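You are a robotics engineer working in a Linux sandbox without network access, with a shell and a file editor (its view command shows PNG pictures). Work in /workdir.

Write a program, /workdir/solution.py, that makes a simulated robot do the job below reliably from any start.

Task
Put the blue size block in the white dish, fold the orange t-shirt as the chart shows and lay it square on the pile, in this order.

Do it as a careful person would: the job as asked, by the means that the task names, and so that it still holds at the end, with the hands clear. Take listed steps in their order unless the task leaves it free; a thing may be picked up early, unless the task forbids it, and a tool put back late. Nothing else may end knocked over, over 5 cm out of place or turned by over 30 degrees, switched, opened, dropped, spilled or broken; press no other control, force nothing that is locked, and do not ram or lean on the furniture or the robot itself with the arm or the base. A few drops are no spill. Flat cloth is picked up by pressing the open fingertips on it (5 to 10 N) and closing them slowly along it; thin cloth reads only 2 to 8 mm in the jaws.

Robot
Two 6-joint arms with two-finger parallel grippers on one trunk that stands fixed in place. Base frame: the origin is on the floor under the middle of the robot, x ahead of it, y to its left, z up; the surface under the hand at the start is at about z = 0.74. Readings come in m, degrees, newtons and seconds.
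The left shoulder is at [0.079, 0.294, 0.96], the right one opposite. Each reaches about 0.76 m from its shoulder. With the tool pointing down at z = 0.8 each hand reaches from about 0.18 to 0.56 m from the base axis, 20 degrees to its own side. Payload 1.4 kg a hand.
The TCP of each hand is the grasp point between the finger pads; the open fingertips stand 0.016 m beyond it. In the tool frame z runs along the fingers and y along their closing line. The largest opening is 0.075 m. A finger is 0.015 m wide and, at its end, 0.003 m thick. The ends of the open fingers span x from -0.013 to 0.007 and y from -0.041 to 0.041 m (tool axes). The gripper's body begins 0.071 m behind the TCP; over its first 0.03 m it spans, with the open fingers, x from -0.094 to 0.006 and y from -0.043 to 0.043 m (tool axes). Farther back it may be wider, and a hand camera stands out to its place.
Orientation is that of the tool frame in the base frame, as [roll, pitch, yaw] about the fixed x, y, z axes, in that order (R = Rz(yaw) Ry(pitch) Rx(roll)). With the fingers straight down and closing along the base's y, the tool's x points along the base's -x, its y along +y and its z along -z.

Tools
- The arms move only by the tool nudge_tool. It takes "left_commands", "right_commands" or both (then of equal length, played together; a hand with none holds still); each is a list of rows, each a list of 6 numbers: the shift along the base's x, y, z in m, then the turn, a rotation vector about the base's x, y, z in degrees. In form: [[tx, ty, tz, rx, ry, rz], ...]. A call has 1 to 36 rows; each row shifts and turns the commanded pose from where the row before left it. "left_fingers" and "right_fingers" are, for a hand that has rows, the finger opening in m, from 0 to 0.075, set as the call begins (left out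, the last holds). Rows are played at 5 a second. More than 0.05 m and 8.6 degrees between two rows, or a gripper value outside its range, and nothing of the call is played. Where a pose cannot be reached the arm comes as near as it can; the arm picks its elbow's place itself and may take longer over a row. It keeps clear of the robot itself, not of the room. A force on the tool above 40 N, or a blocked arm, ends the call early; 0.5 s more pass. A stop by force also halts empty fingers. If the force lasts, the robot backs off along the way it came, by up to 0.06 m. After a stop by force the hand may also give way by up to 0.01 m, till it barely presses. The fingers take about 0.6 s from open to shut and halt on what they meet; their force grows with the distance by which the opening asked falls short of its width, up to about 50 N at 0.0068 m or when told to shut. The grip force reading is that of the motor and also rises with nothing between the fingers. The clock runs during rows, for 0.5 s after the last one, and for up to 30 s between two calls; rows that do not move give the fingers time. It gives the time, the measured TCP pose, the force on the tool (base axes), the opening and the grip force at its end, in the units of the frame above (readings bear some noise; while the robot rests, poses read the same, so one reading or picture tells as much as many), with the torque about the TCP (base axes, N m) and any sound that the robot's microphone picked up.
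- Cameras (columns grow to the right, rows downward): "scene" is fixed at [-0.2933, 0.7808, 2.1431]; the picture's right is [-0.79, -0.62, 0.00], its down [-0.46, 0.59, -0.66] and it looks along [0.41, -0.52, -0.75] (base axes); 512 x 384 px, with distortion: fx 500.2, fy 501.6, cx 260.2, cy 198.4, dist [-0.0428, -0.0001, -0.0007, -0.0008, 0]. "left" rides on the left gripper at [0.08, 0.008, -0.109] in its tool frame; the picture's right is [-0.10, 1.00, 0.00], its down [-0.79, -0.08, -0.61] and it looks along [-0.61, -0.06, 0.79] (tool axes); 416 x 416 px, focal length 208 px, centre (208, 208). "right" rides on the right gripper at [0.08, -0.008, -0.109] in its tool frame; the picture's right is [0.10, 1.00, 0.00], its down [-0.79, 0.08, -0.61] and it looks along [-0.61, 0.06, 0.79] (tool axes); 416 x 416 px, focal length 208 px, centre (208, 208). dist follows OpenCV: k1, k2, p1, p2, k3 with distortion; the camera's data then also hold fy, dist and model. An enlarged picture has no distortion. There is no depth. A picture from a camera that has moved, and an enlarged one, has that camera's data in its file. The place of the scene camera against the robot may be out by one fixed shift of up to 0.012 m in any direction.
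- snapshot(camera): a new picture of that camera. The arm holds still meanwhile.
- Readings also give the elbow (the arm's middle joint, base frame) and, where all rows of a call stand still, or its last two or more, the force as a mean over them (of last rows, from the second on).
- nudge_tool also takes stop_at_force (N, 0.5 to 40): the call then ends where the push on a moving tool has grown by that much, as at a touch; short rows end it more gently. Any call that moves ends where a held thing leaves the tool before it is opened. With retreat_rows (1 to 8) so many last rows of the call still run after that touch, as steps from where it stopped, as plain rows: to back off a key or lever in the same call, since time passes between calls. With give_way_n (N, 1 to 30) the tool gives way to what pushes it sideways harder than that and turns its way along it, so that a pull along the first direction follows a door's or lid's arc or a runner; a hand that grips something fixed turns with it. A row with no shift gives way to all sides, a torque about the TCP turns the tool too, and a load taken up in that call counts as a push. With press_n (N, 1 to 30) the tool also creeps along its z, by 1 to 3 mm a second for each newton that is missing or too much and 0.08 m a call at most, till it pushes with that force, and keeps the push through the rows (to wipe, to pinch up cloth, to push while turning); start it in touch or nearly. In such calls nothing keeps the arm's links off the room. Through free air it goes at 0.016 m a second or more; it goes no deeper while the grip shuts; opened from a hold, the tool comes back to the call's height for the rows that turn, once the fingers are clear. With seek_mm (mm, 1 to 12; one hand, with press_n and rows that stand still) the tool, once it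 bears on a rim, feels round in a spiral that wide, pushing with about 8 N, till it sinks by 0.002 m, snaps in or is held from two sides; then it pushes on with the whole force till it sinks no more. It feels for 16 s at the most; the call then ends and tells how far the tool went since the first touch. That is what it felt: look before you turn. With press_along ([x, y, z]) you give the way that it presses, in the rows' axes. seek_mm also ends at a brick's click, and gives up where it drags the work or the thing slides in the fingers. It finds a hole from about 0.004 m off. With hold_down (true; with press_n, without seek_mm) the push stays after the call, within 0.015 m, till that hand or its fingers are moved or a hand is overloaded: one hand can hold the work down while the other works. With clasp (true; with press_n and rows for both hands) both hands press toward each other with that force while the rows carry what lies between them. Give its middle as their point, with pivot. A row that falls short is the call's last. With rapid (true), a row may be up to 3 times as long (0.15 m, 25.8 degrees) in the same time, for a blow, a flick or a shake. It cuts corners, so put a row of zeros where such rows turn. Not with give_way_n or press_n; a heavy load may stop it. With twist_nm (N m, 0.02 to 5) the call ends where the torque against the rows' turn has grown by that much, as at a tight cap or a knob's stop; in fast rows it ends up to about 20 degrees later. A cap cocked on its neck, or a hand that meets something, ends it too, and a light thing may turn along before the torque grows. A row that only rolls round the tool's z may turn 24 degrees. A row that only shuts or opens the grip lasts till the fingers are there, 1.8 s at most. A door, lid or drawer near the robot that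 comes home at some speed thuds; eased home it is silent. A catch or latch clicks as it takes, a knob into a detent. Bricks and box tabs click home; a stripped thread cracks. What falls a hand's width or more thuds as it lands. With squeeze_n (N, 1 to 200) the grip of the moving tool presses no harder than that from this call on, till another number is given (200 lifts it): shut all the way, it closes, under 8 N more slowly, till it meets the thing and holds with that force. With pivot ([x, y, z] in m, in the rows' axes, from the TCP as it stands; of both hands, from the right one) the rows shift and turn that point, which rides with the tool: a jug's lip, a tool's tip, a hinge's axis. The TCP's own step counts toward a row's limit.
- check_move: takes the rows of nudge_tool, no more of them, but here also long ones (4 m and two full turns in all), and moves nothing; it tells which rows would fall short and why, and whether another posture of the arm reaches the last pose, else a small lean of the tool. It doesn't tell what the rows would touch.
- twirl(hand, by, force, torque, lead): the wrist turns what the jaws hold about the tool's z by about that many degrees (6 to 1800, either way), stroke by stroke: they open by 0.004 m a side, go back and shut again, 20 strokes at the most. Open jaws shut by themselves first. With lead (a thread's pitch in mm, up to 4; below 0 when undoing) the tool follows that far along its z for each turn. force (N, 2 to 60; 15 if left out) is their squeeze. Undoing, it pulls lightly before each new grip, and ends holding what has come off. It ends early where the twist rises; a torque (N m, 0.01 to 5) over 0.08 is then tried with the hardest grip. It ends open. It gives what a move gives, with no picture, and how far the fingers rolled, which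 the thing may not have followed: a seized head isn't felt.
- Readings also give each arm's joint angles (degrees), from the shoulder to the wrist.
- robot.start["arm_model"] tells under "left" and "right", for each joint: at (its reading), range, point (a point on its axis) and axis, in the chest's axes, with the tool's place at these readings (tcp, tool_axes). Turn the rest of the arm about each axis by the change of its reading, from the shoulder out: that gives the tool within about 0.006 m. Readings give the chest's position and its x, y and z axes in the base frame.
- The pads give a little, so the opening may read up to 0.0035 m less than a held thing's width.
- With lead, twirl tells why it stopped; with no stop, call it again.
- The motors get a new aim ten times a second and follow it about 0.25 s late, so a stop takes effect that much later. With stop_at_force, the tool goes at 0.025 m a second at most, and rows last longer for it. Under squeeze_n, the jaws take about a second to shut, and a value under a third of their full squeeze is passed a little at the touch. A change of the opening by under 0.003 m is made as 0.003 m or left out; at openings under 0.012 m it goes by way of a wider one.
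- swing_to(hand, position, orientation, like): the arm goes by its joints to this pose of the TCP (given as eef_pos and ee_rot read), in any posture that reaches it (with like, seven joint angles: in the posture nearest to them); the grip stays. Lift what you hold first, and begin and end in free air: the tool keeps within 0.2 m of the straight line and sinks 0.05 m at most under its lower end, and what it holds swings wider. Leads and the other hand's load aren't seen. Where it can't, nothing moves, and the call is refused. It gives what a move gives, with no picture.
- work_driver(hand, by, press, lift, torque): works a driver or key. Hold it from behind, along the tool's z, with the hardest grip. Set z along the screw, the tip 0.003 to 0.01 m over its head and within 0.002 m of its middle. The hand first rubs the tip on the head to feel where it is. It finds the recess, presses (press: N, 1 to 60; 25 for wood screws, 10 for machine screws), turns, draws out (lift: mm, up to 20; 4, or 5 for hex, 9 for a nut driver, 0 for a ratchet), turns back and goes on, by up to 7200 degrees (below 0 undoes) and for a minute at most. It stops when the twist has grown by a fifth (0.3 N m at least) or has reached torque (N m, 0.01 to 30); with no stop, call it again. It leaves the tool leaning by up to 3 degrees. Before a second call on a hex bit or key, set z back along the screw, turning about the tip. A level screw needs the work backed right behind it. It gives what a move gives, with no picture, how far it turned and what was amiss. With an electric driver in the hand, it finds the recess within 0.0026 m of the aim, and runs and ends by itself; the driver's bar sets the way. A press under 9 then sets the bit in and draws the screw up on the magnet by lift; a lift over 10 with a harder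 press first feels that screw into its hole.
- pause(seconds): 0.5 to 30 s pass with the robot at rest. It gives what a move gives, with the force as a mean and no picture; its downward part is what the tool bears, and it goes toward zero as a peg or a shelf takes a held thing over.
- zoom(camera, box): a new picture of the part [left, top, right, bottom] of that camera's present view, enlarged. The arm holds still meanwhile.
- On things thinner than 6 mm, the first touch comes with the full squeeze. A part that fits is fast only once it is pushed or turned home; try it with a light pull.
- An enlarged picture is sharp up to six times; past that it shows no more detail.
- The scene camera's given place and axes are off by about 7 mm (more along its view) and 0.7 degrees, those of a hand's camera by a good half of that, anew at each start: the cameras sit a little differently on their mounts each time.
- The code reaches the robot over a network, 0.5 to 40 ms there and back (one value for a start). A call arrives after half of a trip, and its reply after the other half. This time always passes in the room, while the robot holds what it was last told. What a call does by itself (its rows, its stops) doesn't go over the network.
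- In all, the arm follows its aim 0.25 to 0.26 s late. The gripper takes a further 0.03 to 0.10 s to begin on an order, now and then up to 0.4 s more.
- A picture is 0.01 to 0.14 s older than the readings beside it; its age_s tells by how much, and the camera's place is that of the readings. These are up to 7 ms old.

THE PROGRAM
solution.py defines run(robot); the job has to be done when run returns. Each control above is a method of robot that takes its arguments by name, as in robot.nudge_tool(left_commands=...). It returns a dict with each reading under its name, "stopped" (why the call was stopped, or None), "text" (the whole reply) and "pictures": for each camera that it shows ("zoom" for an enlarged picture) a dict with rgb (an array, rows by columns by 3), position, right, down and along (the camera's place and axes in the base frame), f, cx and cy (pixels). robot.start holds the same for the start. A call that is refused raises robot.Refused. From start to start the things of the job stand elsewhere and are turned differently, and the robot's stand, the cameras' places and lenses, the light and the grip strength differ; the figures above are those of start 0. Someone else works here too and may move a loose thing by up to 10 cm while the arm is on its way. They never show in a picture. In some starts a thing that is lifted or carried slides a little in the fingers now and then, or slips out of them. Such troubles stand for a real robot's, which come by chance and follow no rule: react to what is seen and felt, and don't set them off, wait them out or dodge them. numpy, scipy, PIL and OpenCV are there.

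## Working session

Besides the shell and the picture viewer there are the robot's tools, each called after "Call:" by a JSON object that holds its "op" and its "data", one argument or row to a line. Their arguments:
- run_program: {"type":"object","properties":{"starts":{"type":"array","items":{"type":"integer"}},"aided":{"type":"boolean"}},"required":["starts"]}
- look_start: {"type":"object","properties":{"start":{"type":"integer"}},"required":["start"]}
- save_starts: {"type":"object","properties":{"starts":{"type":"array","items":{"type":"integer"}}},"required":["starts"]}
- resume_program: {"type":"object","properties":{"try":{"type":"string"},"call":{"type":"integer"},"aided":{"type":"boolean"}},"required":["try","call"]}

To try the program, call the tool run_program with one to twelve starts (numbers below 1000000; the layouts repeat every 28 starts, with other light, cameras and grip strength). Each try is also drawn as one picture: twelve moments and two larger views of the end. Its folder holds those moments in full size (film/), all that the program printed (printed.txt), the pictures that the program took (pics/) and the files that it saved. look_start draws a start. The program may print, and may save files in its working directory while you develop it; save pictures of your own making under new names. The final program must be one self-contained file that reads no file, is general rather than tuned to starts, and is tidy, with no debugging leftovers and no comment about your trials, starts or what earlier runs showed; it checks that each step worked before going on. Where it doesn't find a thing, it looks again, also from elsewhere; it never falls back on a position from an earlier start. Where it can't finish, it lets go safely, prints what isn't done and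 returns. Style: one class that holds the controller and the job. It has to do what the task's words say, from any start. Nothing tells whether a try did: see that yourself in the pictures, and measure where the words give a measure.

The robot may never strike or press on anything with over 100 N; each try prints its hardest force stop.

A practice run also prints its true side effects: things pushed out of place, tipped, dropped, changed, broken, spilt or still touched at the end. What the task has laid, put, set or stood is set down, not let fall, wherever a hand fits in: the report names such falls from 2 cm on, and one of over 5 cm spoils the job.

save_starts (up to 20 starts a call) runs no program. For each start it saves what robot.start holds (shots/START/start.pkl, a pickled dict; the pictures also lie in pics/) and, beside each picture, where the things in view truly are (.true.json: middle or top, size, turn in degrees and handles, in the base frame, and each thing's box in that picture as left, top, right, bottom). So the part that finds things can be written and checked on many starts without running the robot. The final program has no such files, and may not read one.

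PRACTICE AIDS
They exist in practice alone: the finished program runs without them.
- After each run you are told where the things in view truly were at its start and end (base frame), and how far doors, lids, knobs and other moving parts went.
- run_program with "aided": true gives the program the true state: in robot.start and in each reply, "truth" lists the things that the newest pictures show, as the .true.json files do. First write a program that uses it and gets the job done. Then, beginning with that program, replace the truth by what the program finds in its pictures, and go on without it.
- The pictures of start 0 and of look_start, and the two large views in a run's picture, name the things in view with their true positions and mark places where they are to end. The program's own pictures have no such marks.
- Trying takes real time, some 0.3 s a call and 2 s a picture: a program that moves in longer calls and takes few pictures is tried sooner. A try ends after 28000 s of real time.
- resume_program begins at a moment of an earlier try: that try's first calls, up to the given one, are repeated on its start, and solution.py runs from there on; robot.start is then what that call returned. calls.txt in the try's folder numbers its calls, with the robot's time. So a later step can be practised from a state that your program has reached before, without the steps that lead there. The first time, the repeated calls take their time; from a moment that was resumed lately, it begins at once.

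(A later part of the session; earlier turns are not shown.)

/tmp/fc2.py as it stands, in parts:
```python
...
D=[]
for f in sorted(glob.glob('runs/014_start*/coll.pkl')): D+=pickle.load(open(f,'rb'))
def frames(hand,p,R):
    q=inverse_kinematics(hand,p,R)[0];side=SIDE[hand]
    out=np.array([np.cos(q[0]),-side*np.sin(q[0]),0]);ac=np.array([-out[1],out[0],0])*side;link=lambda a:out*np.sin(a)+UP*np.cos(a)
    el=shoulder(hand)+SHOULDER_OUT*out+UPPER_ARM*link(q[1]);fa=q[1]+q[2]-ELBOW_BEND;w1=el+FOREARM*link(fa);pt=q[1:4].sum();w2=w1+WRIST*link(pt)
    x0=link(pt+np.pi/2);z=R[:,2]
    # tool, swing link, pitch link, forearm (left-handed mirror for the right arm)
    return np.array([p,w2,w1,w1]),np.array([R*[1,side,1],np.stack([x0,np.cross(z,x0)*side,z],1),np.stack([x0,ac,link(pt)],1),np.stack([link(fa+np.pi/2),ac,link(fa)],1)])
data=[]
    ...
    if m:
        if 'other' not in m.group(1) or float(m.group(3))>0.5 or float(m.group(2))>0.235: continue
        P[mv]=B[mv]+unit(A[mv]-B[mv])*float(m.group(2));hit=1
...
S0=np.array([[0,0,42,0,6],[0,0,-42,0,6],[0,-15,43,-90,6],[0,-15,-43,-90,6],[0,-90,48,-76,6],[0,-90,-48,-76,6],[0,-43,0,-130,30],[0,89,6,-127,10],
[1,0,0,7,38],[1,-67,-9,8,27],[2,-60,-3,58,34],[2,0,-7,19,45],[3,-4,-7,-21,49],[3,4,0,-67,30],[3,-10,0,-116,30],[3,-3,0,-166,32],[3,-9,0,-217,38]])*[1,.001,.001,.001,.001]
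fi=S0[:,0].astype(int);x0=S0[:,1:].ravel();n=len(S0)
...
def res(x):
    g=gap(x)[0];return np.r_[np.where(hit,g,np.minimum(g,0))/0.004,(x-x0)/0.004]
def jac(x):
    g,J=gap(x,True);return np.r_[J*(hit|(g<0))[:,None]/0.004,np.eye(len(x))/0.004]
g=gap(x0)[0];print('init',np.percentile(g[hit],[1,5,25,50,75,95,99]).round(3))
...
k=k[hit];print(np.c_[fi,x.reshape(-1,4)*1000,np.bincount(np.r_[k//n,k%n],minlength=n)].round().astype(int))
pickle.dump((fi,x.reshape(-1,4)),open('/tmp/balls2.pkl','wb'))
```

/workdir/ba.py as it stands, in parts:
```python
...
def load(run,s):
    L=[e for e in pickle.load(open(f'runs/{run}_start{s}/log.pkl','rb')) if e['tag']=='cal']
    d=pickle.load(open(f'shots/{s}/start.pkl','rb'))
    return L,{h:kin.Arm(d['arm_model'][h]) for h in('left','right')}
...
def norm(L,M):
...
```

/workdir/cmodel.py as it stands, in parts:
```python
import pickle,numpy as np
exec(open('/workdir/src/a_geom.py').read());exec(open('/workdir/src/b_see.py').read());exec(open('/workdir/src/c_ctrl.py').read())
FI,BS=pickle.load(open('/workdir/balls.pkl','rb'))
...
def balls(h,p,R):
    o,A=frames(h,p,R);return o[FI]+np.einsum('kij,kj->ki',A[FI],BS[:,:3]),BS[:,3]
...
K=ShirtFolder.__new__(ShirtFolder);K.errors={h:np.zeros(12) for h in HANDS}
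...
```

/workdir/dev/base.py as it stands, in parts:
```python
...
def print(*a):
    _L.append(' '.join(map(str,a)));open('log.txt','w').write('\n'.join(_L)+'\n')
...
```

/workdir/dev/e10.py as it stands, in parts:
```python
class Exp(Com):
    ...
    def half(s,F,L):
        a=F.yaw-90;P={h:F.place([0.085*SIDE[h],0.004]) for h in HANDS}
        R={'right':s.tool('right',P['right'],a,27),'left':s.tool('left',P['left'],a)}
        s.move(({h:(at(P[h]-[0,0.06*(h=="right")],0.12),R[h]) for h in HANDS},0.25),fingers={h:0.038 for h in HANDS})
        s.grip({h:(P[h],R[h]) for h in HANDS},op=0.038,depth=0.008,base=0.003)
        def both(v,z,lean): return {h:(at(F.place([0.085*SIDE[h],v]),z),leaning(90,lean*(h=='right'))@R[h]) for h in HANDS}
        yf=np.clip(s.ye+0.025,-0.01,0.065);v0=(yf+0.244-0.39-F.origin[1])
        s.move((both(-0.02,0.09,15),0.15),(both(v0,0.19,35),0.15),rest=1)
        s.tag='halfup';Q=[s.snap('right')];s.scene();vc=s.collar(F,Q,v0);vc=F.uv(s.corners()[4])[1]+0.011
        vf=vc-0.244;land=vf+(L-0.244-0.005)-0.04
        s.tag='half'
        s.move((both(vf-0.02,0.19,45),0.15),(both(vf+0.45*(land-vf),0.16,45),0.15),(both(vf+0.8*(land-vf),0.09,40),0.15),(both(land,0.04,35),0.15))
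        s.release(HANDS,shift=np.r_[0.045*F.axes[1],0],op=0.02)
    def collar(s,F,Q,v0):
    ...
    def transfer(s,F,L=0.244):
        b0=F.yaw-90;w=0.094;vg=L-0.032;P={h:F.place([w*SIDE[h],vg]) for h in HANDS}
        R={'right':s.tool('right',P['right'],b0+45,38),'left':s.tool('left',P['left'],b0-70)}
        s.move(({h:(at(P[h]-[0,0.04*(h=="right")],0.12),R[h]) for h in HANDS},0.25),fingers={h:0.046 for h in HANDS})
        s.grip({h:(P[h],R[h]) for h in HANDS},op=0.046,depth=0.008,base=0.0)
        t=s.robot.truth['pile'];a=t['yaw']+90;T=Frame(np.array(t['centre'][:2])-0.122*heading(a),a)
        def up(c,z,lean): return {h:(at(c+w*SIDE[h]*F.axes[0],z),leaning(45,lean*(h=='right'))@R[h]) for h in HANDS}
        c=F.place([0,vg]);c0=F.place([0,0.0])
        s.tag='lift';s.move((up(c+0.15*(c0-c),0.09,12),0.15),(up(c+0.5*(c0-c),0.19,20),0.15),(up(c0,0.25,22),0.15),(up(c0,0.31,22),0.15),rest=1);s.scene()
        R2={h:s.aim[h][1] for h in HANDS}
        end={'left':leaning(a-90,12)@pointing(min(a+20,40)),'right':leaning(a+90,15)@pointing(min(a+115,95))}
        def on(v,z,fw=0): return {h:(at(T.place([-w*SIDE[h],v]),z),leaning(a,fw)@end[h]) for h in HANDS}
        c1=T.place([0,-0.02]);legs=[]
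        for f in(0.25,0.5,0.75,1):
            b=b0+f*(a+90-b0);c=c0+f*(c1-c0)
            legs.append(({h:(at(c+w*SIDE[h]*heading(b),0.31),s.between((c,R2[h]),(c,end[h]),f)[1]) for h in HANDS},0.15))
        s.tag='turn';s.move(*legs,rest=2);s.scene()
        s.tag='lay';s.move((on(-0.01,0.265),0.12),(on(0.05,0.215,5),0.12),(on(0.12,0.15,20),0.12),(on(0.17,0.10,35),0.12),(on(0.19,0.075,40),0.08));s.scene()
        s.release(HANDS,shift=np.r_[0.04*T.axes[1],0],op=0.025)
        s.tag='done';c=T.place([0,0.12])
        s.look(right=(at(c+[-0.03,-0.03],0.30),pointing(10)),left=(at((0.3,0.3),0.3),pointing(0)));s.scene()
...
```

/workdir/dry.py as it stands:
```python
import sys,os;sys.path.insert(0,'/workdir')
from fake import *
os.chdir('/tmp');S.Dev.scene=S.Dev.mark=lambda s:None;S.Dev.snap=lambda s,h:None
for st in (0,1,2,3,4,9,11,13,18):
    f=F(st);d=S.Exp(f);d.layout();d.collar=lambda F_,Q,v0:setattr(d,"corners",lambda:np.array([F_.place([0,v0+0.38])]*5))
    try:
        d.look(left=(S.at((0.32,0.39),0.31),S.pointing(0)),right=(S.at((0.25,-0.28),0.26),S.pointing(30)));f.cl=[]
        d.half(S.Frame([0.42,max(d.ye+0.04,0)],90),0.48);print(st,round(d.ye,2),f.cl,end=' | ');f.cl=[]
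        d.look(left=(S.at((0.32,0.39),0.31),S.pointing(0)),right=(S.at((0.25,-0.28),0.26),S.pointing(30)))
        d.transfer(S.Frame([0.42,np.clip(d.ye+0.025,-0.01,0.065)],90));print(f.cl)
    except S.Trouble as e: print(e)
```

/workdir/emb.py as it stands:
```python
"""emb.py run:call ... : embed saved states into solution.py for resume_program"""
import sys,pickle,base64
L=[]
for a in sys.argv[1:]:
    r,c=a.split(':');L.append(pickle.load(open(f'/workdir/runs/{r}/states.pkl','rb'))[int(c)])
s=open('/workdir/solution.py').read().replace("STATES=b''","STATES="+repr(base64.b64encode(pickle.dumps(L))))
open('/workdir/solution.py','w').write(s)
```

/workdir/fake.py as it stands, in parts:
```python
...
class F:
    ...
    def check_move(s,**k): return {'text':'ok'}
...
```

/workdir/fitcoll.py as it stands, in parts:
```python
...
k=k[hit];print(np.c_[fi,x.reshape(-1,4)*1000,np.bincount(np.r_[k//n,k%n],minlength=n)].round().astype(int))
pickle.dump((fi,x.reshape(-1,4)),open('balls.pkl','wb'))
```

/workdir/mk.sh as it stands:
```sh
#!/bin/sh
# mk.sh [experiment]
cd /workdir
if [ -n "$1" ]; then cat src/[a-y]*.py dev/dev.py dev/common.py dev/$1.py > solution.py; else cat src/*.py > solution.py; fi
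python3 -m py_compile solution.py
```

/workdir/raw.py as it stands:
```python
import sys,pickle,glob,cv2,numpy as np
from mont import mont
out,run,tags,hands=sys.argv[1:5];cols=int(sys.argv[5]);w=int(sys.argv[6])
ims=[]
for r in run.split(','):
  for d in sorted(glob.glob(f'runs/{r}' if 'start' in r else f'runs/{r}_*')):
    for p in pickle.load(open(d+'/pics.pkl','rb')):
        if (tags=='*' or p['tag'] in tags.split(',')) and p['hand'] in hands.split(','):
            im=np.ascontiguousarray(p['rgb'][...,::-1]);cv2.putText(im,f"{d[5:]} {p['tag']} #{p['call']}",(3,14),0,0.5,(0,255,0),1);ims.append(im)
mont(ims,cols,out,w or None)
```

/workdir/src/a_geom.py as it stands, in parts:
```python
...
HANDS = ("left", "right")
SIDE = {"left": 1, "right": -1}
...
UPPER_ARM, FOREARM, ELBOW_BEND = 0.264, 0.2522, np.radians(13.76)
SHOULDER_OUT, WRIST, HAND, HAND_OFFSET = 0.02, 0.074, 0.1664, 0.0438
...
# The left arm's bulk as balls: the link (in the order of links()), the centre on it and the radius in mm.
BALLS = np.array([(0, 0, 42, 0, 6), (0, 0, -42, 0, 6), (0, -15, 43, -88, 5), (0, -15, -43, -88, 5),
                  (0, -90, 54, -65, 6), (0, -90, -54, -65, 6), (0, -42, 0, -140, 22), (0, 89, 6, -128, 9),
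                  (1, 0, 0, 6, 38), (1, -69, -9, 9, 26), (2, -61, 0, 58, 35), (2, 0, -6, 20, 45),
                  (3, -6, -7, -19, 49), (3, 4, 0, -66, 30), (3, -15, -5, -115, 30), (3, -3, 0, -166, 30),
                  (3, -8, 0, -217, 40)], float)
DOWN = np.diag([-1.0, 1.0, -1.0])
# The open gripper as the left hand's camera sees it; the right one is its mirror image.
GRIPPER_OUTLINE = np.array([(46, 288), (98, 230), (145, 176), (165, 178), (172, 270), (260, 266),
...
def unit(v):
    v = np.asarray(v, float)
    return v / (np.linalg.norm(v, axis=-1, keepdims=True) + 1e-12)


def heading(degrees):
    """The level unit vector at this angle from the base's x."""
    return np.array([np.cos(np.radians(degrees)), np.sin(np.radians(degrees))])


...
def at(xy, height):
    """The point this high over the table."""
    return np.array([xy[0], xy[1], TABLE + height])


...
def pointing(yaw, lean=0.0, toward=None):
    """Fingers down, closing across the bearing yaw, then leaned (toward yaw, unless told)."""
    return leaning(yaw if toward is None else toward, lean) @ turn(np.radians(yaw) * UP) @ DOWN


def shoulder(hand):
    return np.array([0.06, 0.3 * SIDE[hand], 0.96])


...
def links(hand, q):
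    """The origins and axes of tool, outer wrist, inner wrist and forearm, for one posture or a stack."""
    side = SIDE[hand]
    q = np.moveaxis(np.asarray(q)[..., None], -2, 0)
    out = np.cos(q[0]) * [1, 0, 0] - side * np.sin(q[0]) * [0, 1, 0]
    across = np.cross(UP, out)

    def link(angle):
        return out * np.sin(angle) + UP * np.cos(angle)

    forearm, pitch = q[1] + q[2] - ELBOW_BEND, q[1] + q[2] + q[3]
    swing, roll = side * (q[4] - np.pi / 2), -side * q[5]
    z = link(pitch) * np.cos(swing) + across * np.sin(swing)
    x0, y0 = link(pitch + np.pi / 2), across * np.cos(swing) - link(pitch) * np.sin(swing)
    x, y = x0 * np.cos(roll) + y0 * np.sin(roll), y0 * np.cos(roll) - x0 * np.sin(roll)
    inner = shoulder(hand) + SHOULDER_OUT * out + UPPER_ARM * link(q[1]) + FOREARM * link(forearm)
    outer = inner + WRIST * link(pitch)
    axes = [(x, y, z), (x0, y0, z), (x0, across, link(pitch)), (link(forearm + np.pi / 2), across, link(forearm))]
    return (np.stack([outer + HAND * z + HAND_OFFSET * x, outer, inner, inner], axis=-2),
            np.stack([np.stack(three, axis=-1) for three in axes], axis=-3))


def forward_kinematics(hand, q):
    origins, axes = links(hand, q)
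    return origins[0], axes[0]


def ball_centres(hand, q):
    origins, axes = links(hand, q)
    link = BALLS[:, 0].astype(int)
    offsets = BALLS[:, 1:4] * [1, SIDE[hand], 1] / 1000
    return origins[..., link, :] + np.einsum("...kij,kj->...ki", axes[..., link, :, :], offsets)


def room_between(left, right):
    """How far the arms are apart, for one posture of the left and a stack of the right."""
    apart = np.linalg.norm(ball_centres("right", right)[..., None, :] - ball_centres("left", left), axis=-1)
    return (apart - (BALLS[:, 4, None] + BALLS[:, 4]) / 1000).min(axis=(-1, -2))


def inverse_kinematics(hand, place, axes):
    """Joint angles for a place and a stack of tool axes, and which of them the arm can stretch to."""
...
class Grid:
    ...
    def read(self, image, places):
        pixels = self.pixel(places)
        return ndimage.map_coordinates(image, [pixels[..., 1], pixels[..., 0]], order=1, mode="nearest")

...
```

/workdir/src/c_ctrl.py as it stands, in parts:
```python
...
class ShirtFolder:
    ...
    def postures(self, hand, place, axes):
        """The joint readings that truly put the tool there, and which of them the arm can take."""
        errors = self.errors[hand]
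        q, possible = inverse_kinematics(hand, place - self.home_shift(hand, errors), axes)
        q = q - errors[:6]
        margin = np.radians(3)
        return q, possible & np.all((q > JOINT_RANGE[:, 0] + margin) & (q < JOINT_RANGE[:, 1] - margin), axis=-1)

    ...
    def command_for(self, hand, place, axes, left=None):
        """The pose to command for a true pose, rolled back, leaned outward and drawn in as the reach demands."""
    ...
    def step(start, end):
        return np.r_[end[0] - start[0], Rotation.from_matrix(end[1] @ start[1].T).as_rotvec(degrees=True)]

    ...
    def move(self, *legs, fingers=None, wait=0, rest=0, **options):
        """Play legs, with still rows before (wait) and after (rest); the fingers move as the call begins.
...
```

```bash
cd /workdir; cut -c1-230 runs/016_start2/log.txt | grep -v -E ' (flat|one|strip|packet) \|'; python3 zoomtop.py v/a.png 3 0.001 -0.2,0.2,-0.2,0.2 016_start2:packet:0.012 ;python3 raw.py v/b.png 016_start2 lift,turn,lay scene 3 400; python3 mont.py v/c.png 1 0 v/a.png v/b.png 2>/dev/null || true; cat mont.py
```

```text
#92 t133.3 rt3 hem | l [ 0.509 -0.002  0.86 ] e[ 1  1 -1] gap38.0 g0 | r [ 0.335 -0.067  0.861] e[-3  2  1] gap38.0 g0 
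#93 t136.4 rt20 hem | l [0.515 0.    0.76 ] e[7 3 8] gap38.0 g0 | r [ 0.341 -0.001  0.761] e[3 8 9] gap38.0 g0 
#94 t137.7 rt37 hem | l [ 0.516 -0.004  0.761] e[ 8 -1  9] gap2.0 g53 | r [0.341 0.002 0.761] e[ 3 11  8] gap7.2 g53 
#95 t139.3 rt48 hem | l [ 0.517 -0.038  0.836] e[0 0 0] gap2.0 g53 | r [ 0.332 -0.035  0.836] e[0 0 0] gap0.0 g41 stopped in row 5 (right hand): the held thing left the tool; the commanded pose is now the measured one stopped in r
    halfup truth [[0.491, -0.045, 0.831], [0.413, -0.046, 0.757], [0.384, 0.337, 0.753], [0.418, 0.326, 0.769], [0.443, 0.41, 0.742]] 0.48
v0 -0.14600000000000002 collar at 0.42385752672326793 truth [0.034 0.419]
#98 t144.0 rt78 half | l [0.494 0.369 0.781] e[ 0 -1  1] gap2.0 g53 | r [0.325 0.36  0.779] e[-1 -4 -1] gap0.0 g41 
#99 t146.2 rt87 half | l [0.496 0.415 0.864] e[ 3  1 -6] gap20.0 g0 | r [0.323 0.408 0.865] e[ 0 -1 -6] gap20.0 g0 
    packet truth [[0.459, 0.384, 0.773], [0.517, 0.092, 0.742], [0.382, 0.342, 0.752], [0.421, 0.334, 0.772], [0.436, 0.418, 0.742]] 0.32
band [0.46  0.114] 97.93757325091099 0.1932810926693898 0.32286769282650074
too far right [0.327 0.389] 52.93757325091099 None
#108 t158.2 rt101 open | l [0.503 0.406 0.872] e[0 0 0] gap45.8 g0 | r [0.323 0.321 0.862] e[0 0 0] gap46.1 g0 out of reach left hand out of reach, approached as far as the arm can: row 15 (row 15: the arm would meet the other arm
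#109 t160.8 rt110 open | l [0.514 0.418 0.757] e[1 3 8] gap46.1 g1 | r [0.327 0.391 0.764] e[ 3  6 13] gap46.1 g0 
#110 t162.1 rt120 open | l [0.514 0.418 0.756] e[1 3 7] gap2.0 g53 | r [0.325 0.388 0.758] e[ 0  3 -1] gap0.0 g40 
#111 t163.9 rt131 lift | l [0.517 0.367 0.831] e[0 0 0] gap2.0 g53 | r [0.328 0.349 0.824] e[0 0 0] gap0.0 g40 out of reach left hand out of reach, approached as far as the arm can: row 5 (row 5: the arm would meet the other arm; 
    lift truth [[0.482, 0.367, 0.806], [0.507, 0.089, 0.742], [0.411, 0.36, 0.754], [0.447, 0.34, 0.771], [0.483, 0.4, 0.776]] 0.3
#113 t164.9 rt139 turn | l [0.516 0.362 0.835] e[0 0 0] gap2.0 g53 | r [0.329 0.342 0.831] e[0 0 0] gap0.0 g40 out of reach left hand out of reach, approached as far as the arm can: row 1 (row 1: the arm would meet the other arm; 
    turn truth [[0.482, 0.362, 0.811], [0.505, 0.087, 0.742], [0.415, 0.361, 0.754], [0.45, 0.338, 0.771], [0.486, 0.395, 0.779]] 0.29
#116 t174.5 rt196 lay | l [ 0.534 -0.094  0.82 ] e[ 1 -3  6] gap2.0 g53 | r [ 0.512 -0.277  0.82 ] e[1 0 5] gap0.0 g41 
    lay truth [[0.406, 0.062, 0.771], [0.335, -0.042, 0.742], [0.368, 0.102, 0.776], [0.442, -0.123, 0.789], [0.496, -0.102, 0.793]] 0.25
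#118 t176.3 rt209 lay | l [ 0.576 -0.098  0.905] e[ 4 -2  0] gap24.9 g0 | r [ 0.553 -0.281  0.906] e[3 2 1] gap24.9 g0 
#119 t179.6 rt211 done | l [0.306 0.295 1.044] e[ 5 -5  5] gap74.8 g0 | r [ 0.422 -0.205  1.044] e[0 1 4] gap74.5 g0 
    done truth [[0.406, 0.062, 0.771], [0.335, -0.043, 0.742], [0.367, 0.102, 0.775], [0.443, -0.123, 0.79], [0.495, -0.097, 0.791]] 0.26
import sys, cv2, numpy as np
def mont(ims, cols, out, w=None):
    if w: ims=[cv2.resize(i,(w,int(i.shape[0]*w/i.shape[1])),interpolation=cv2.INTER_AREA) for i in ims]
    H=max(i.shape[0] for i in ims); W=max(i.shape[1] for i in ims)
    rows=(len(ims)+cols-1)//cols
    M=np.zeros((rows*H,cols*W,3),np.uint8)
    for k,i in enumerate(ims):
        M[k//cols*H:k//cols*H+i.shape[0],k%cols*W:k%cols*W+i.shape[1]]=i
    cv2.imwrite(out,M)
if __name__=='__main__':
    out,cols,w=sys.argv[1],int(sys.argv[2]),int(sys.argv[3])
    mont([cv2.imread(f) for f in sys.argv[4:]],cols,out,w or None)
```

```bash
cd /workdir
sed -i "s/F.place(\[0.085\*SIDE\[h\],0.004\])/F.place([0.083*SIDE[h],0.014])/; s/op=0.038,depth=0.008,base=0.003/op=0.042,depth=0.008,base=0.001/; s/land=vf+(L-0.244-0.005)-0.04/land=vf+(L-0.244-0.005)-0.048/; s/0.045\*F.axes\[1\],0\],op=0.02/0.055*F.axes[1],0],op=0.02/; s/at(F.place(\[0.085\*SIDE\[h\],v\]),z)/at(F.place([0.087*SIDE[h],v]),z)/" dev/e10.py dev/e11.py; ./mk.sh e11; python3 emb.py 013_start2:91
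```

```text
(no output)
```

Call:
{"op": "resume_program", "data": {
  "try": "013_start2",
  "call": 91,
  "aided": true
}}

```text
start 2: the program ran to its end; ended at 174 s after 30 calls; force stops 0; side effects: none; picture: runs/017_start2/film.png
truly, at the start (base frame, m): blue size block middle [0.42, -0.168, 0.791], turned -93.0 degrees; white dish top [0.694, -0.183, 0.744], turned -83.0 degrees; orange t-shirt middle [0.589, 0.2, 0.762], its own corners (two of the hem, then the upper outer ends) [[0.545, 0.216, 0.746], [0.565, 0.216, 0.741], [0.603, 0.121, 0.741], [0.555, 0.345, 0.743]], the middle of its top edge [0.678, 0.215, 0.742], 21% lying open; folded orange t-shirt middle [0.454, -0.176, 0.771], turned -97.0 degrees; folded orange t-shirt middle [0.463, -0.18, 0.75], turned -100.0 degrees; white dish middle [0.694, -0.183, 0.751], turned -83.0 degrees
truly, at the end (base frame, m): blue size block middle [0.42, -0.168, 0.791], turned -93.0 degrees; white dish top [0.694, -0.183, 0.744], turned -83.0 degrees; orange t-shirt middle [0.413, 0.102, 0.753], its own corners (two of the hem, then the upper outer ends) [[0.47, 0.213, 0.747], [0.38, 0.225, 0.759], [0.37, 0.155, 0.749], [0.408, 0.149, 0.757]], the middle of its top edge [0.429, 0.229, 0.742], 27% lying open; folded orange t-shirt middle [0.454, -0.176, 0.771], turned -97.0 degrees; folded orange t-shirt middle [0.463, -0.18, 0.75], turned -100.0 degrees; white dish middle [0.694, -0.183, 0.751], turned -83.0 degrees
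```

```bash
cd /workdir; cut -c1-200 runs/017_start2/log.txt | grep -v -E ' (flat|one|strip|packet) \|'; python3 zoomtop.py v/a.png 3 0.001 -0.2,0.2,-0.2,0.2 017_start2:packet:0.012 017_start2:done:0.055 ;python3 raw.py v/b.png 017_start2 lift,turn,lay scene 3 400; python3 mont.py v/c.png 1 0 v/a.png v/b.png
```

```text
#92 t133.1 rt2 hem | l [0.507 0.008 0.863] e[1 1 2] gap38.0 g0 | r [ 0.338 -0.057  0.861] e[-2  2  1] gap38.0 g0 
#93 t136.2 rt11 hem | l [0.515 0.008 0.76 ] e[ 9  2 11] gap42.0 g1 | r [0.343 0.009 0.761] e[ 3  8 11] gap41.8 g0 
#94 t137.5 rt23 hem | l [0.516 0.007 0.761] e[10  0  9] gap1.7 g53 | r [0.345 0.014 0.762] e[ 5 12  8] gap8.4 g49 
#95 t140.3 rt51 hem | l [ 0.516 -0.15   0.929] e[ 1  3 -2] gap1.7 g53 | r [ 0.34  -0.156  0.926] e[-2  3 -4] gap3.8 g53 
    halfup truth [[0.493, -0.165, 0.927], [0.378, -0.164, 0.917], [0.367, 0.144, 0.752], [0.402, 0.133, 0.768], [0.423, 0.221, 0.742]] 0.44
v0 -0.14600000000000002 collar at 0.2502253815496098 truth [0.008 0.231]
#98 t144.5 rt108 half | l [0.507 0.174 0.784] e[3 0 4] gap1.7 g53 | r [0.33  0.167 0.778] e[ 0 -1 -2] gap3.8 g53 
#99 t146.5 rt126 half | l [0.505 0.229 0.866] e[ 3  0 -4] gap19.7 g0 | r [0.329 0.225 0.869] e[ 0  2 -2] gap19.7 g0 
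    packet truth [[0.47, 0.213, 0.747], [0.38, 0.225, 0.759], [0.37, 0.155, 0.749], [0.408, 0.149, 0.757], [0.429, 0.229, 0.742]] 0.27
band [ 0.417 -0.012] 88.93176676625598 0.20811999127367065 0.25158334080908595
#108 t156.4 rt140 open | l [0.513 0.208 0.863] e[0 0 0] gap46.1 g0 | r [0.326 0.167 0.858] e[0 0 0] gap45.5 g0 out of reach left hand out of reach, approached as far as the arm can: row 10 (row 10: th
#109 t157.2 rt141 open | l [0.514 0.206 0.854] e[0 0 0] gap46.1 g0 | r [0.327 0.175 0.853] e[0 0 0] gap45.5 g0 out of reach left hand out of reach, approached as far as the arm can: row 1 (row 1: the 
#110 t158.0 rt142 open | l [0.514 0.206 0.853] e[0 0 0] gap0.0 g40 | r [0.327 0.174 0.853] e[0 0 0] gap0.0 g40 stopped in row 1 (left hand): the arm was blocked (arm near the other arm); the commanded
#111 t161.8 rt144 lift | l [ 0.51  -0.014  1.047] e[-1  0 -3] gap0.0 g40 | r [ 0.323 -0.01   1.047] e[ 0  0 -3] gap0.0 g39 
    lift truth [[0.47, 0.213, 0.747], [0.38, 0.225, 0.759], [0.37, 0.155, 0.749], [0.408, 0.149, 0.757], [0.429, 0.229, 0.742]] 0.27
#113 t165.3 rt149 turn | l [ 0.327 -0.066  1.049] e[ 2 -1 -2] gap0.0 g41 | r [ 0.302 -0.25   1.05 ] e[1 2 0] gap0.0 g40 
    turn truth [[0.47, 0.213, 0.747], [0.38, 0.225, 0.759], [0.37, 0.155, 0.749], [0.408, 0.149, 0.757], [0.429, 0.229, 0.742]] 0.27
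#115 t169.2 rt152 lay | l [ 0.531 -0.094  0.82 ] e[-2 -2  4] gap0.0 g40 | r [ 0.51  -0.276  0.817] e[0 1 1] gap0.0 g40 
    lay truth [[0.47, 0.213, 0.747], [0.38, 0.225, 0.759], [0.37, 0.155, 0.749], [0.408, 0.149, 0.757], [0.429, 0.229, 0.742]] 0.27
#117 t171.1 rt155 lay | l [ 0.573 -0.097  0.901] e[ 0 -1 -4] gap24.9 g0 | r [ 0.551 -0.286  0.904] e[ 2 -3  0] gap24.9 g0 
#118 t174.4 rt157 done | l [0.301 0.298 1.04 ] e[ 1 -2  0] gap74.5 g0 | r [ 0.424 -0.205  1.04 ] e[1 1 0] gap74.8 g0 
    done truth [[0.47, 0.213, 0.747], [0.38, 0.225, 0.759], [0.37, 0.155, 0.749], [0.408, 0.149, 0.757], [0.429, 0.229, 0.742]] 0.27
```

View /workdir/v/c.png

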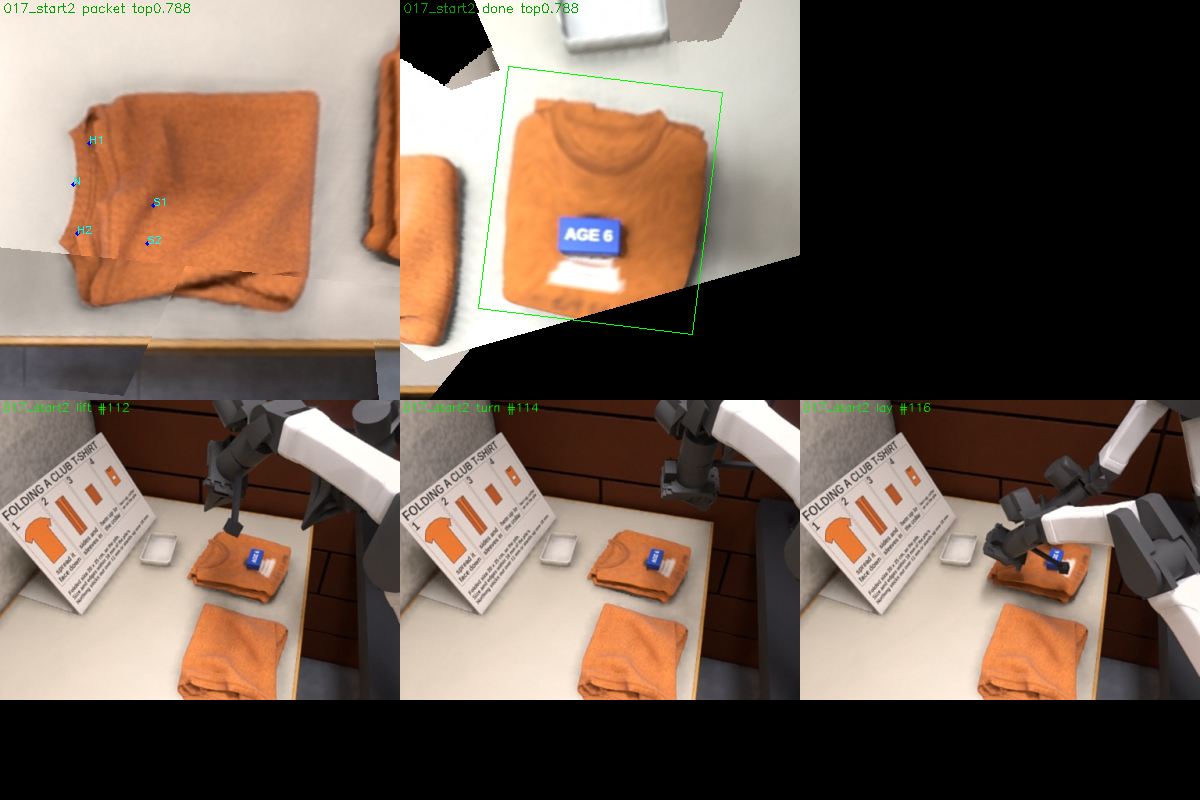

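```bash
cd /workdir; grep -E '^#(108|109|110)' runs/017_start2/log.txt | cut -c135-420; cat > /tmp/d.py <<'E'
exec(open('/workdir/cmodel.py').read())
for r,n in(('017',108),('017',110),('016',108),('016',111),('013',113)):
    st=pickle.load(open(f'/workdir/runs/{r}_start2/states.pkl','rb'))[n]['state'];c=st['commanded']
    q={h:inverse_kinematics(h,*c[h])[0] for h in HANDS};a,b=ball_centres('left',q['left']),ball_centres('right',q['right'])
    d=np.linalg.norm(a[:,None]-b[None],axis=-1)-(BALLS[:,4,None]+BALLS[:,4])/1000;i,j=np.unravel_index(d.argmin(),d.shape)
    print(r,n,d.min().round(3),i,j,a[i].round(3),b[j].round(3),np.degrees(q['left']).round(),np.degrees(q['right']).round())
E
python3 /tmp/d.py
```

```text
out of reach, approached as far as the arm can: row 10 (row 10: the arm would meet the other arm; short by 0.004 m and 1.0 degrees)
out of reach, approached as far as the arm can: row 1 (row 1: the arm would meet the other arm; short by 0.013 m and 0.0 degrees) right hand out of reach, approached as far as the arm can: row 1 (row 1: the arm would meet the other arm; short by 0.021 m and 0.0 degrees)
hand): the arm was blocked (arm near the other arm); the commanded pose is now the measured one stopped in row 1 (left hand): the arm was blocked (arm near the other arm); the commanded pose is now the measured one
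017 108 0.023 16 10 [0.319 0.222 1.12 ] [0.297 0.144 1.065] [ 17.  54.  51.  74.  92. -55.] [62. 39. 87. 16. 99. 13.]
017 110 0.017 16 10 [0.321 0.22  1.116] [0.299 0.151 1.06 ] [ 17.  55.  52.  73.  92. -55.] [62. 41. 85. 16. 99. 13.]
016 108 0.043 16 10 [0.313 0.332 1.138] [0.282 0.252 1.058] [ -7.  49.  59.  72.  92. -67.] [68. 65. 43. 20. 98. 11.]
016 111 0.055 16 10 [0.33  0.311 1.117] [0.268 0.269 1.01 ] [ -2.  54.  59.  67.  92. -66.] [ 70.  75.  38.  10. 103.   6.]
013 113 0.129 1 10 [0.472 0.159 1.07 ] [0.314 0.102 1.044] [ 18.  33.  41.  80.  91. -35.] [ 58.  35.  97.  16. 100.  18.]
```

```bash
cd /workdir; cat > dev/e9.py <<'E'
class Exp(Dev):
    def go(s):
        rng=np.random.default_rng(int(abs(s.robot.start['left_eef_pos'][0])*1e4));D=[]
        s.move(({'left':(at((0.40,0.4),0.26),pointing(0)),'right':(at((0.33,-0.3),0.26),pointing(0))},0.25))
        def ok(h,ps,R): return all(s.postures(h,p,R)[1] for p in ps)
        while len(D)<900:
            z=rng.uniform(0.02,0.3);c=np.array([rng.uniform(0.33,0.47),rng.uniform(0.05,0.36)]);d=heading(rng.uniform(-15,40))
            mover=HANDS[rng.integers(2)];yr=rng.uniform(-10,100)
            R={'left':pointing(rng.uniform(-90,60),rng.uniform(0,20),rng.uniform(-180,180)),'right':pointing(yr,rng.uniform(25,75),rng.uniform(35,95))}
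            A={h:at(c+SIDE[h]*0.09*d,z) for h in HANDS};B=dict(A);e=np.r_[rng.uniform(-0.4,0.4),1,rng.uniform(0,0.8)]*SIDE[mover]
            e=unit(e);A[mover]=A[mover]+0.12*e*[1,1,0.3];B[mover]=B[mover]-(0.12 if mover=='left' else 0.05)*e
            if not all(ok(h,[A[h],B[h],(A[h]+B[h])/2],R[h]) for h in A): continue
            call={h+'_commands':[s.step(s.commanded[h],(A[h],R[h])).tolist(),np.r_[B[h]-A[h],0,0,0].tolist()] for h in A}
            try: t=s.robot.check_move(**call)['text']
            except s.robot.Refused as e: t='refused '+str(e)
            D.append((A,B,R,t,mover))
        pickle.dump(D,open('coll.pkl','wb'))
E
./mk.sh e9
```

```text
(no output)
```

Call:
{"op": "run_program", "data": {
  "starts": [0,4],
  "aided": true
}}

```text
start 0: the program ran to its end; ended at 31 s after 901 calls; force stops 0; side effects: none; picture: runs/018_start0/film.png
truly, at the start (base frame, m): blue size block middle [0.284, -0.052, 0.791], turned -78.0 degrees; white dish top [0.57, -0.211, 0.744], turned -86.0 degrees; orange t-shirt middle [0.4, 0.198, 0.762], its own corners (two of the hem, then the upper outer ends) [[0.355, 0.185, 0.746], [0.371, 0.196, 0.741], [0.457, 0.143, 0.741], [0.287, 0.295, 0.743]], the middle of its top edge [0.463, 0.262, 0.742], 21% lying open; folded orange t-shirt middle [0.319, -0.051, 0.771], turned -83.0 degrees; folded orange t-shirt middle [0.331, -0.041, 0.75], turned -85.0 degrees; white dish middle [0.57, -0.211, 0.751], turned -86.0 degrees; folding chart middle [0.741, -0.091, 0.873], turned -92.0 degrees
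truly, at the end (base frame, m): blue size block middle [0.284, -0.052, 0.791], turned -78.0 degrees; white dish top [0.57, -0.211, 0.744], turned -86.0 degrees; orange t-shirt middle [0.4, 0.198, 0.762], its own corners (two of the hem, then the upper outer ends) [[0.355, 0.185, 0.746], [0.371, 0.196, 0.741], [0.457, 0.143, 0.741], [0.287, 0.295, 0.743]], the middle of its top edge [0.463, 0.262, 0.742], 21% lying open; folded orange t-shirt middle [0.319, -0.051, 0.771], turned -83.0 degrees; folded orange t-shirt middle [0.331, -0.041, 0.75], turned -85.0 degrees; white dish middle [0.57, -0.211, 0.751], turned -86.0 degrees

start 4: the program ran to its end; ended at 31 s after 901 calls; force stops 0; side effects: none; picture: runs/018_start4/film.png
truly, at the start (base frame, m): blue size block middle [0.293, -0.258, 0.791], turned -72.0 degrees; white dish top [0.56, -0.222, 0.744], turned -91.0 degrees; orange t-shirt middle [0.365, 0.081, 0.762], its own corners (two of the hem, then the upper outer ends) [[0.321, 0.098, 0.746], [0.341, 0.097, 0.741], [0.378, 0.002, 0.741], [0.332, 0.226, 0.743]], the middle of its top edge [0.454, 0.095, 0.742], 21% lying open; folded orange t-shirt middle [0.327, -0.253, 0.771], turned -77.0 degrees; folded orange t-shirt middle [0.338, -0.24, 0.75], turned -79.0 degrees; white dish middle [0.56, -0.222, 0.751], turned -91.0 degrees; folding chart middle [0.733, -0.221, 0.873], turned -93.0 degrees
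truly, at the end (base frame, m): blue size block middle [0.293, -0.258, 0.791], turned -72.0 degrees; white dish top [0.56, -0.222, 0.744], turned -91.0 degrees; orange t-shirt middle [0.365, 0.081, 0.762], its own corners (two of the hem, then the upper outer ends) [[0.321, 0.098, 0.746], [0.341, 0.097, 0.741], [0.378, 0.002, 0.741], [0.332, 0.226, 0.743]], the middle of its top edge [0.454, 0.095, 0.742], 21% lying open; folded orange t-shirt middle [0.327, -0.253, 0.771], turned -77.0 degrees; folded orange t-shirt middle [0.338, -0.24, 0.75], turned -79.0 degrees; white dish middle [0.56, -0.222, 0.751], turned -91.0 degrees; folding chart middle [0.733, -0.221, 0.873], turned -93.0 degrees
```

```bash
cd /workdir; python3 - <<'E'
s=open('/tmp/fc2.py').read()
s=s.replace("glob.glob('runs/014_start*/coll.pkl')","glob.glob('runs/01[48]_start*/coll.pkl')")
s=s.replace("return np.array([p,w2,w1,w1]),np.array([","return np.array([p,w2,w1,w1,el]),np.array([").replace("np.stack([link(fa+np.pi/2),ac,link(fa)],1)])","np.stack([link(fa+np.pi/2),ac,link(fa)],1),np.stack([link(q[1]+np.pi/2),ac,link(q[1])],1)])")
s=s.replace("[3,-9,0,-217,38]])","[3,-9,0,-217,38],[4,0,0,0,50],[4,0,0,-60,42],[4,0,0,-120,42],[4,0,0,-180,42]])").replace("float(m.group(2))>0.235","float(m.group(2))>np.linalg.norm(A[mv]-B[mv])-0.005").replace("(x-x0)/0.004","(x-x0)/0.005").replace("np.eye(len(x))/0.004","np.eye(len(x))/0.005")
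open('fitcoll.py','w').write(s.replace('/tmp/balls2.pkl','balls.pkl'))
E
python3 fitcoll.py
```

```text
4681 1531
init [-0.014 -0.007 -0.002  0.001  0.003  0.011  0.02 ]
fit [-0.009 -0.007 -0.005 -0.002  0.     0.002  0.006  0.01   0.017] [-0.048 -0.002  0.003  0.015]
[[   0    0   42    0    6    0]
 [   0    0  -42    0    3    4]
 [   0  -14   40  -90    5    1]
 [   0  -15  -43  -88    3    8]
 [   0  -91   54  -65    4   32]
 [   0  -89  -56  -68    7   66]
 [   0  -42    3 -140   19    4]
 [   0   89    6 -128    9   76]
 [   1   -1    1    7   38  240]
 [   1  -68   -9    9   27 1098]
 [   2  -61   -1   59   35  698]
 [   2   -1   -6   18   46  381]
 [   3   -2   -7  -22   47  171]
 [   3    4   -1  -67   30   48]
 [   3  -14   -3 -118   28   28]
 [   3  -26  -46 -208   34   56]
 [   3  -12    0 -219   33    0]
 [   4   -3  -10   -4   53   50]
 [   4    2   -5  -48   46   66]
 [   4    1    0 -121   40   31]
 [   4   -2   -3 -180   41    4]]
```

```bash
cd /workdir; python3 - <<'E'
s=open('src/a_geom.py').read()
a=s.index("BALLS = ");b=s.index("DOWN = ")
s=s[:a]+'''BALLS = np.array([(0, 0, 42, 0, 6), (0, 0, -42, 0, 6), (0, -15, 43, -88, 5), (0, -15, -43, -88, 5),
                  (0, -90, 54, -65, 6), (0, -90, -55, -67, 7), (0, -42, 0, -140, 20), (0, 89, 6, -128, 9),
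                  (1, 0, 0, 7, 38), (1, -68, -9, 9, 27), (2, -61, 0, 59, 35), (2, 0, -6, 18, 46),
                  (3, -2, -7, -22, 47), (3, 4, 0, -67, 30), (3, -14, -3, -118, 28), (3, -12, 0, -170, 30),
                  (3, -26, -46, -208, 34), (4, -3, -10, -4, 53), (4, 2, -5, -48, 46), (4, 0, 0, -121, 40),
                  (4, 0, 0, -180, 41)], float)
'''+s[b:]
a=s.index("    inner = shoulder");b=s.index("def forward_kinematics")
s=s[:a]+'''    elbow = shoulder(hand) + SHOULDER_OUT * out + UPPER_ARM * link(q[1])
    inner = elbow + FOREARM * link(forearm)
    outer = inner + WRIST * link(pitch)
    axes = [(x, y, z), (x0, y0, z)] + [(link(angle + np.pi / 2), across, link(angle)) for angle in (pitch, forearm, q[1])]
    return (np.stack([outer + HAND * z + HAND_OFFSET * x, outer, inner, inner, elbow], axis=-2),
            np.stack([np.stack(three, axis=-1) for three in axes], axis=-3))


'''+s[b:]
s=s.replace("tool, outer wrist, inner wrist and forearm, for","tool, outer wrist, inner wrist, forearm and upper arm, for")
open('src/a_geom.py','w').write(s)
s=open('cmodel.py').read()
a=s.index("FI,BS=");b=s.index("K=Shirt")
s=s[:a]+'''def balls(h,p,R): return ball_centres(h,inverse_kinematics(h,p,R)[0]),BALLS[:,4]/1000
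def clearance(L,R): return room_between(inverse_kinematics('left',*L)[0],inverse_kinematics('right',*R)[0])
def bodyx(h,pose):
    c,r=balls(h,*pose);return (c[:12,0]-r[:12]).min()
'''+s[b:]
s=s.replace("o[:18","o[:12")
open('cmodel.py','w').write(s)
s=open('fake.py').read().replace("[:18","[:12");open('fake.py','w').write(s)
E
cat > /tmp/d.py <<'E'
exec(open('/workdir/cmodel.py').read())
for xc,y in((0.42,0.20),(0.40,0.275),(0.42,0.275)):
    print('xc',xc,'y',y,' heights .008 .05 .1 .15; right lean 42')
    for yl,ll in((-90,0),(-90,20),(-70,0),(-45,0),(0,0),(0,20),(45,0),(90,0),(90,20),(90,-20)):
        row=[]
        for yr in (45,70):
            o=[]
            for z in(0.008,0.05,0.1,0.15):
                try: L=K.command_for('left',at((xc+0.094,y),z),pointing(yl,ll));R=K.command_for('right',at((xc-0.094,y),z),pointing(yr,42));o.append(f'{clearance(L,R)*1000:3.0f}')
                except Trouble: o.append('  -')
            row.append('/'.join(o))
        print(f' L{yl:4d} {ll:3d}',*row,sep='    ')
E
python3 /tmp/d.py; ./mk.sh e11; python3 dry.py 2>&1 | tail -20| tr -d ' ' | sed 's/),(/ /g; s/[()]//g' | cut -c1-220
```

```text
xc 0.42 y 0.2  heights .008 .05 .1 .15; right lean 42
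 L -90   0     51/ 30/  5/-27     69/ 49/ 25/ -5
 L -90  20     76/ 58/ 37/ 10     79/ 79/ 55/ 26
 L -70   0     40/ 19/-10/-42     56/ 35/ 10/-22
 L -45   0     31/ 10/-21/-45     44/ 23/ -2/-25
 L   0   0     33/ 14/-13/-29     30/ 27/ -1/ -9
 L   0  20     19/ 19/ 19/ 19      4/  4/  4/  4
 L  45   0     56/ 38/ 14/-16     74/ 55/ 31/  5
 L  90   0     81/ 63/ 43/ 18     78/ 78/ 59/ 32
 L  90  20     58/ 38/ 13/-18     77/ 57/ 33/  1
 L  90 -20     89/ 74/ 56/ 36     89/ 89/ 72/ 50
xc 0.4 y 0.275  heights .008 .05 .1 .15; right lean 42
 L -90   0     49/ 31/  4/-23     70/ 49/ 25/  1
 L -90  20     57/ 40/ 15/-10     79/ 62/ 39/ 16
 L -70   0     42/ 24/ -8/-36     60/ 38/ 13/-15
 L -45   0     35/ 15/-20/-48     50/ 27/  2/-31
 L   0   0     32/ 10/-24/-49     30/ 24/ -1/-33
 L   0  20     19/ 19/ 19/ 19      4/  4/  4/  4
 L  45   0     43/ 25/ -7/-29     62/ 41/ 17/-10
 L  90   0     58/ 41/ 18/ -5     78/ 64/ 42/ 21
 L  90  20     53/ 35/  8/-19     75/ 54/ 30/  6
 L  90 -20     56/ 41/ 19/  2     81/ 64/ 45/ 26
xc 0.42 y 0.275  heights .008 .05 .1 .15; right lean 42
 L -90   0     51/ 27/ -2/-28     63/ 44/ 21/ -8
 L -90  20     61/ 38/ 10/-12     76/ 57/ 36/ 10
 L -70   0     40/ 15/-16/-45     51/ 31/  5/-26
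 L -45   0     28/  1/-32/-59     39/ 18/-12/-43
 L   0   0     21/ -6/-37/-50     30/ 13/-19/-45
 L   0  20     19/ 19/ 19/ 21      4/  4/  4/  5
 L  45   0     38/ 13/-16/-33     52/ 33/  6/-22
 L  90   0     62/ 39/ 13/ -6     78/ 60/ 39/ 16
 L  90  20     55/ 31/  2/-23     68/ 49/ 26/ -2
 L  90 -20     58/ 38/ 16/  3     76/ 60/ 42/ 21
00.07[16,43 15,10 15,19 15,15 26,18 15,18]|[19,41 17,42 16,43 39,46 15,42 60,108 69,36 97,48 114,117]
1-0.01[15,34 10,10 29,22 12,9 15,16 16,16]|[50,58 16,45 15,44 36,47 15,42 79,100 95,27 101,38 110,108]
2-0.05[15,33 6,9 33,22 11,9 15,15 16,15]|[33,47 16,45 16,44 35,47 15,42 79,162 82,152 82,166 109,200]
30.03[15,41 13,13 17,22 9,10 19,18 15,18]|[40,57 16,44 15,44 38,47 15,42 75,124 101,62 104,75 109,134]
4-0.12[15,33 6,9 33,22 11,9 15,15 16,15]|[33,47 16,45 16,44 35,47 15,42 73,103 65,36 101,48 123,116]
9-0.13[15,33 6,9 33,22 11,9 15,15 16,15]|[33,47 16,45 16,44 35,47 15,42 78,158 90,118 90,136 124,181]
11-0.04[16,31 6,9 33,22 11,9 15,15 16,15]|[33,47 16,45 16,44 35,47 15,42 68,127 60,59 77,72 94,125]
13-0.05[15,33 6,9 33,22 11,9 15,15 16,15]|[33,47 16,45 16,44 35,47 15,42 80,99 88,23 101,33 121,107]
180.07[16,43 15,10 16,21 12,14 26,18 15,18]|[19,41 17,42 16,43 39,46 15,42 63,160 78,147 78,155 90,200]
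```

```bash
cd /workdir; sed -i "s/s.tool('left',P\['left'\],b0-70)/s.tool('left',P['left'],b0-80,8)/; s/at(P\[h\]-\[0,0.04\*(h==\"right\")\],0.12)/at(P[h]-[0,0.05*(h==\"right\")],0.085)/" dev/e10.py dev/e11.py; ./mk.sh e11; python3 emb.py 013_start2:91
```

```text
(no output)
```

Call:
{"op": "resume_program", "data": {
  "try": "013_start2",
  "call": 91,
  "aided": true
}}

```text
start 2: the program ran to its end; ended at 177 s after 30 calls; force stops 0; side effects: none; picture: runs/019_start2/film.png
truly, at the start (base frame, m): blue size block middle [0.42, -0.168, 0.791], turned -93.0 degrees; white dish top [0.694, -0.183, 0.744], turned -83.0 degrees; orange t-shirt middle [0.589, 0.2, 0.762], its own corners (two of the hem, then the upper outer ends) [[0.545, 0.216, 0.746], [0.565, 0.216, 0.741], [0.603, 0.121, 0.741], [0.555, 0.345, 0.743]], the middle of its top edge [0.678, 0.215, 0.742], 21% lying open; folded orange t-shirt middle [0.454, -0.176, 0.771], turned -97.0 degrees; folded orange t-shirt middle [0.463, -0.18, 0.75], turned -100.0 degrees; white dish middle [0.694, -0.183, 0.751], turned -83.0 degrees
truly, at the end (base frame, m): white dish top [0.694, -0.183, 0.744], turned -83.0 degrees; orange t-shirt middle [0.384, -0.128, 0.777], its own corners (two of the hem, then the upper outer ends) [[0.515, -0.099, 0.789], [0.508, -0.281, 0.816], [0.272, -0.066, 0.75], [0.302, -0.047, 0.756]], the middle of its top edge [0.291, 0.026, 0.742], 42% lying open; folded orange t-shirt middle [0.454, -0.176, 0.771], turned -97.0 degrees; folded orange t-shirt middle [0.463, -0.18, 0.75], turned -100.0 degrees; white dish middle [0.694, -0.183, 0.751], turned -83.0 degrees
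```

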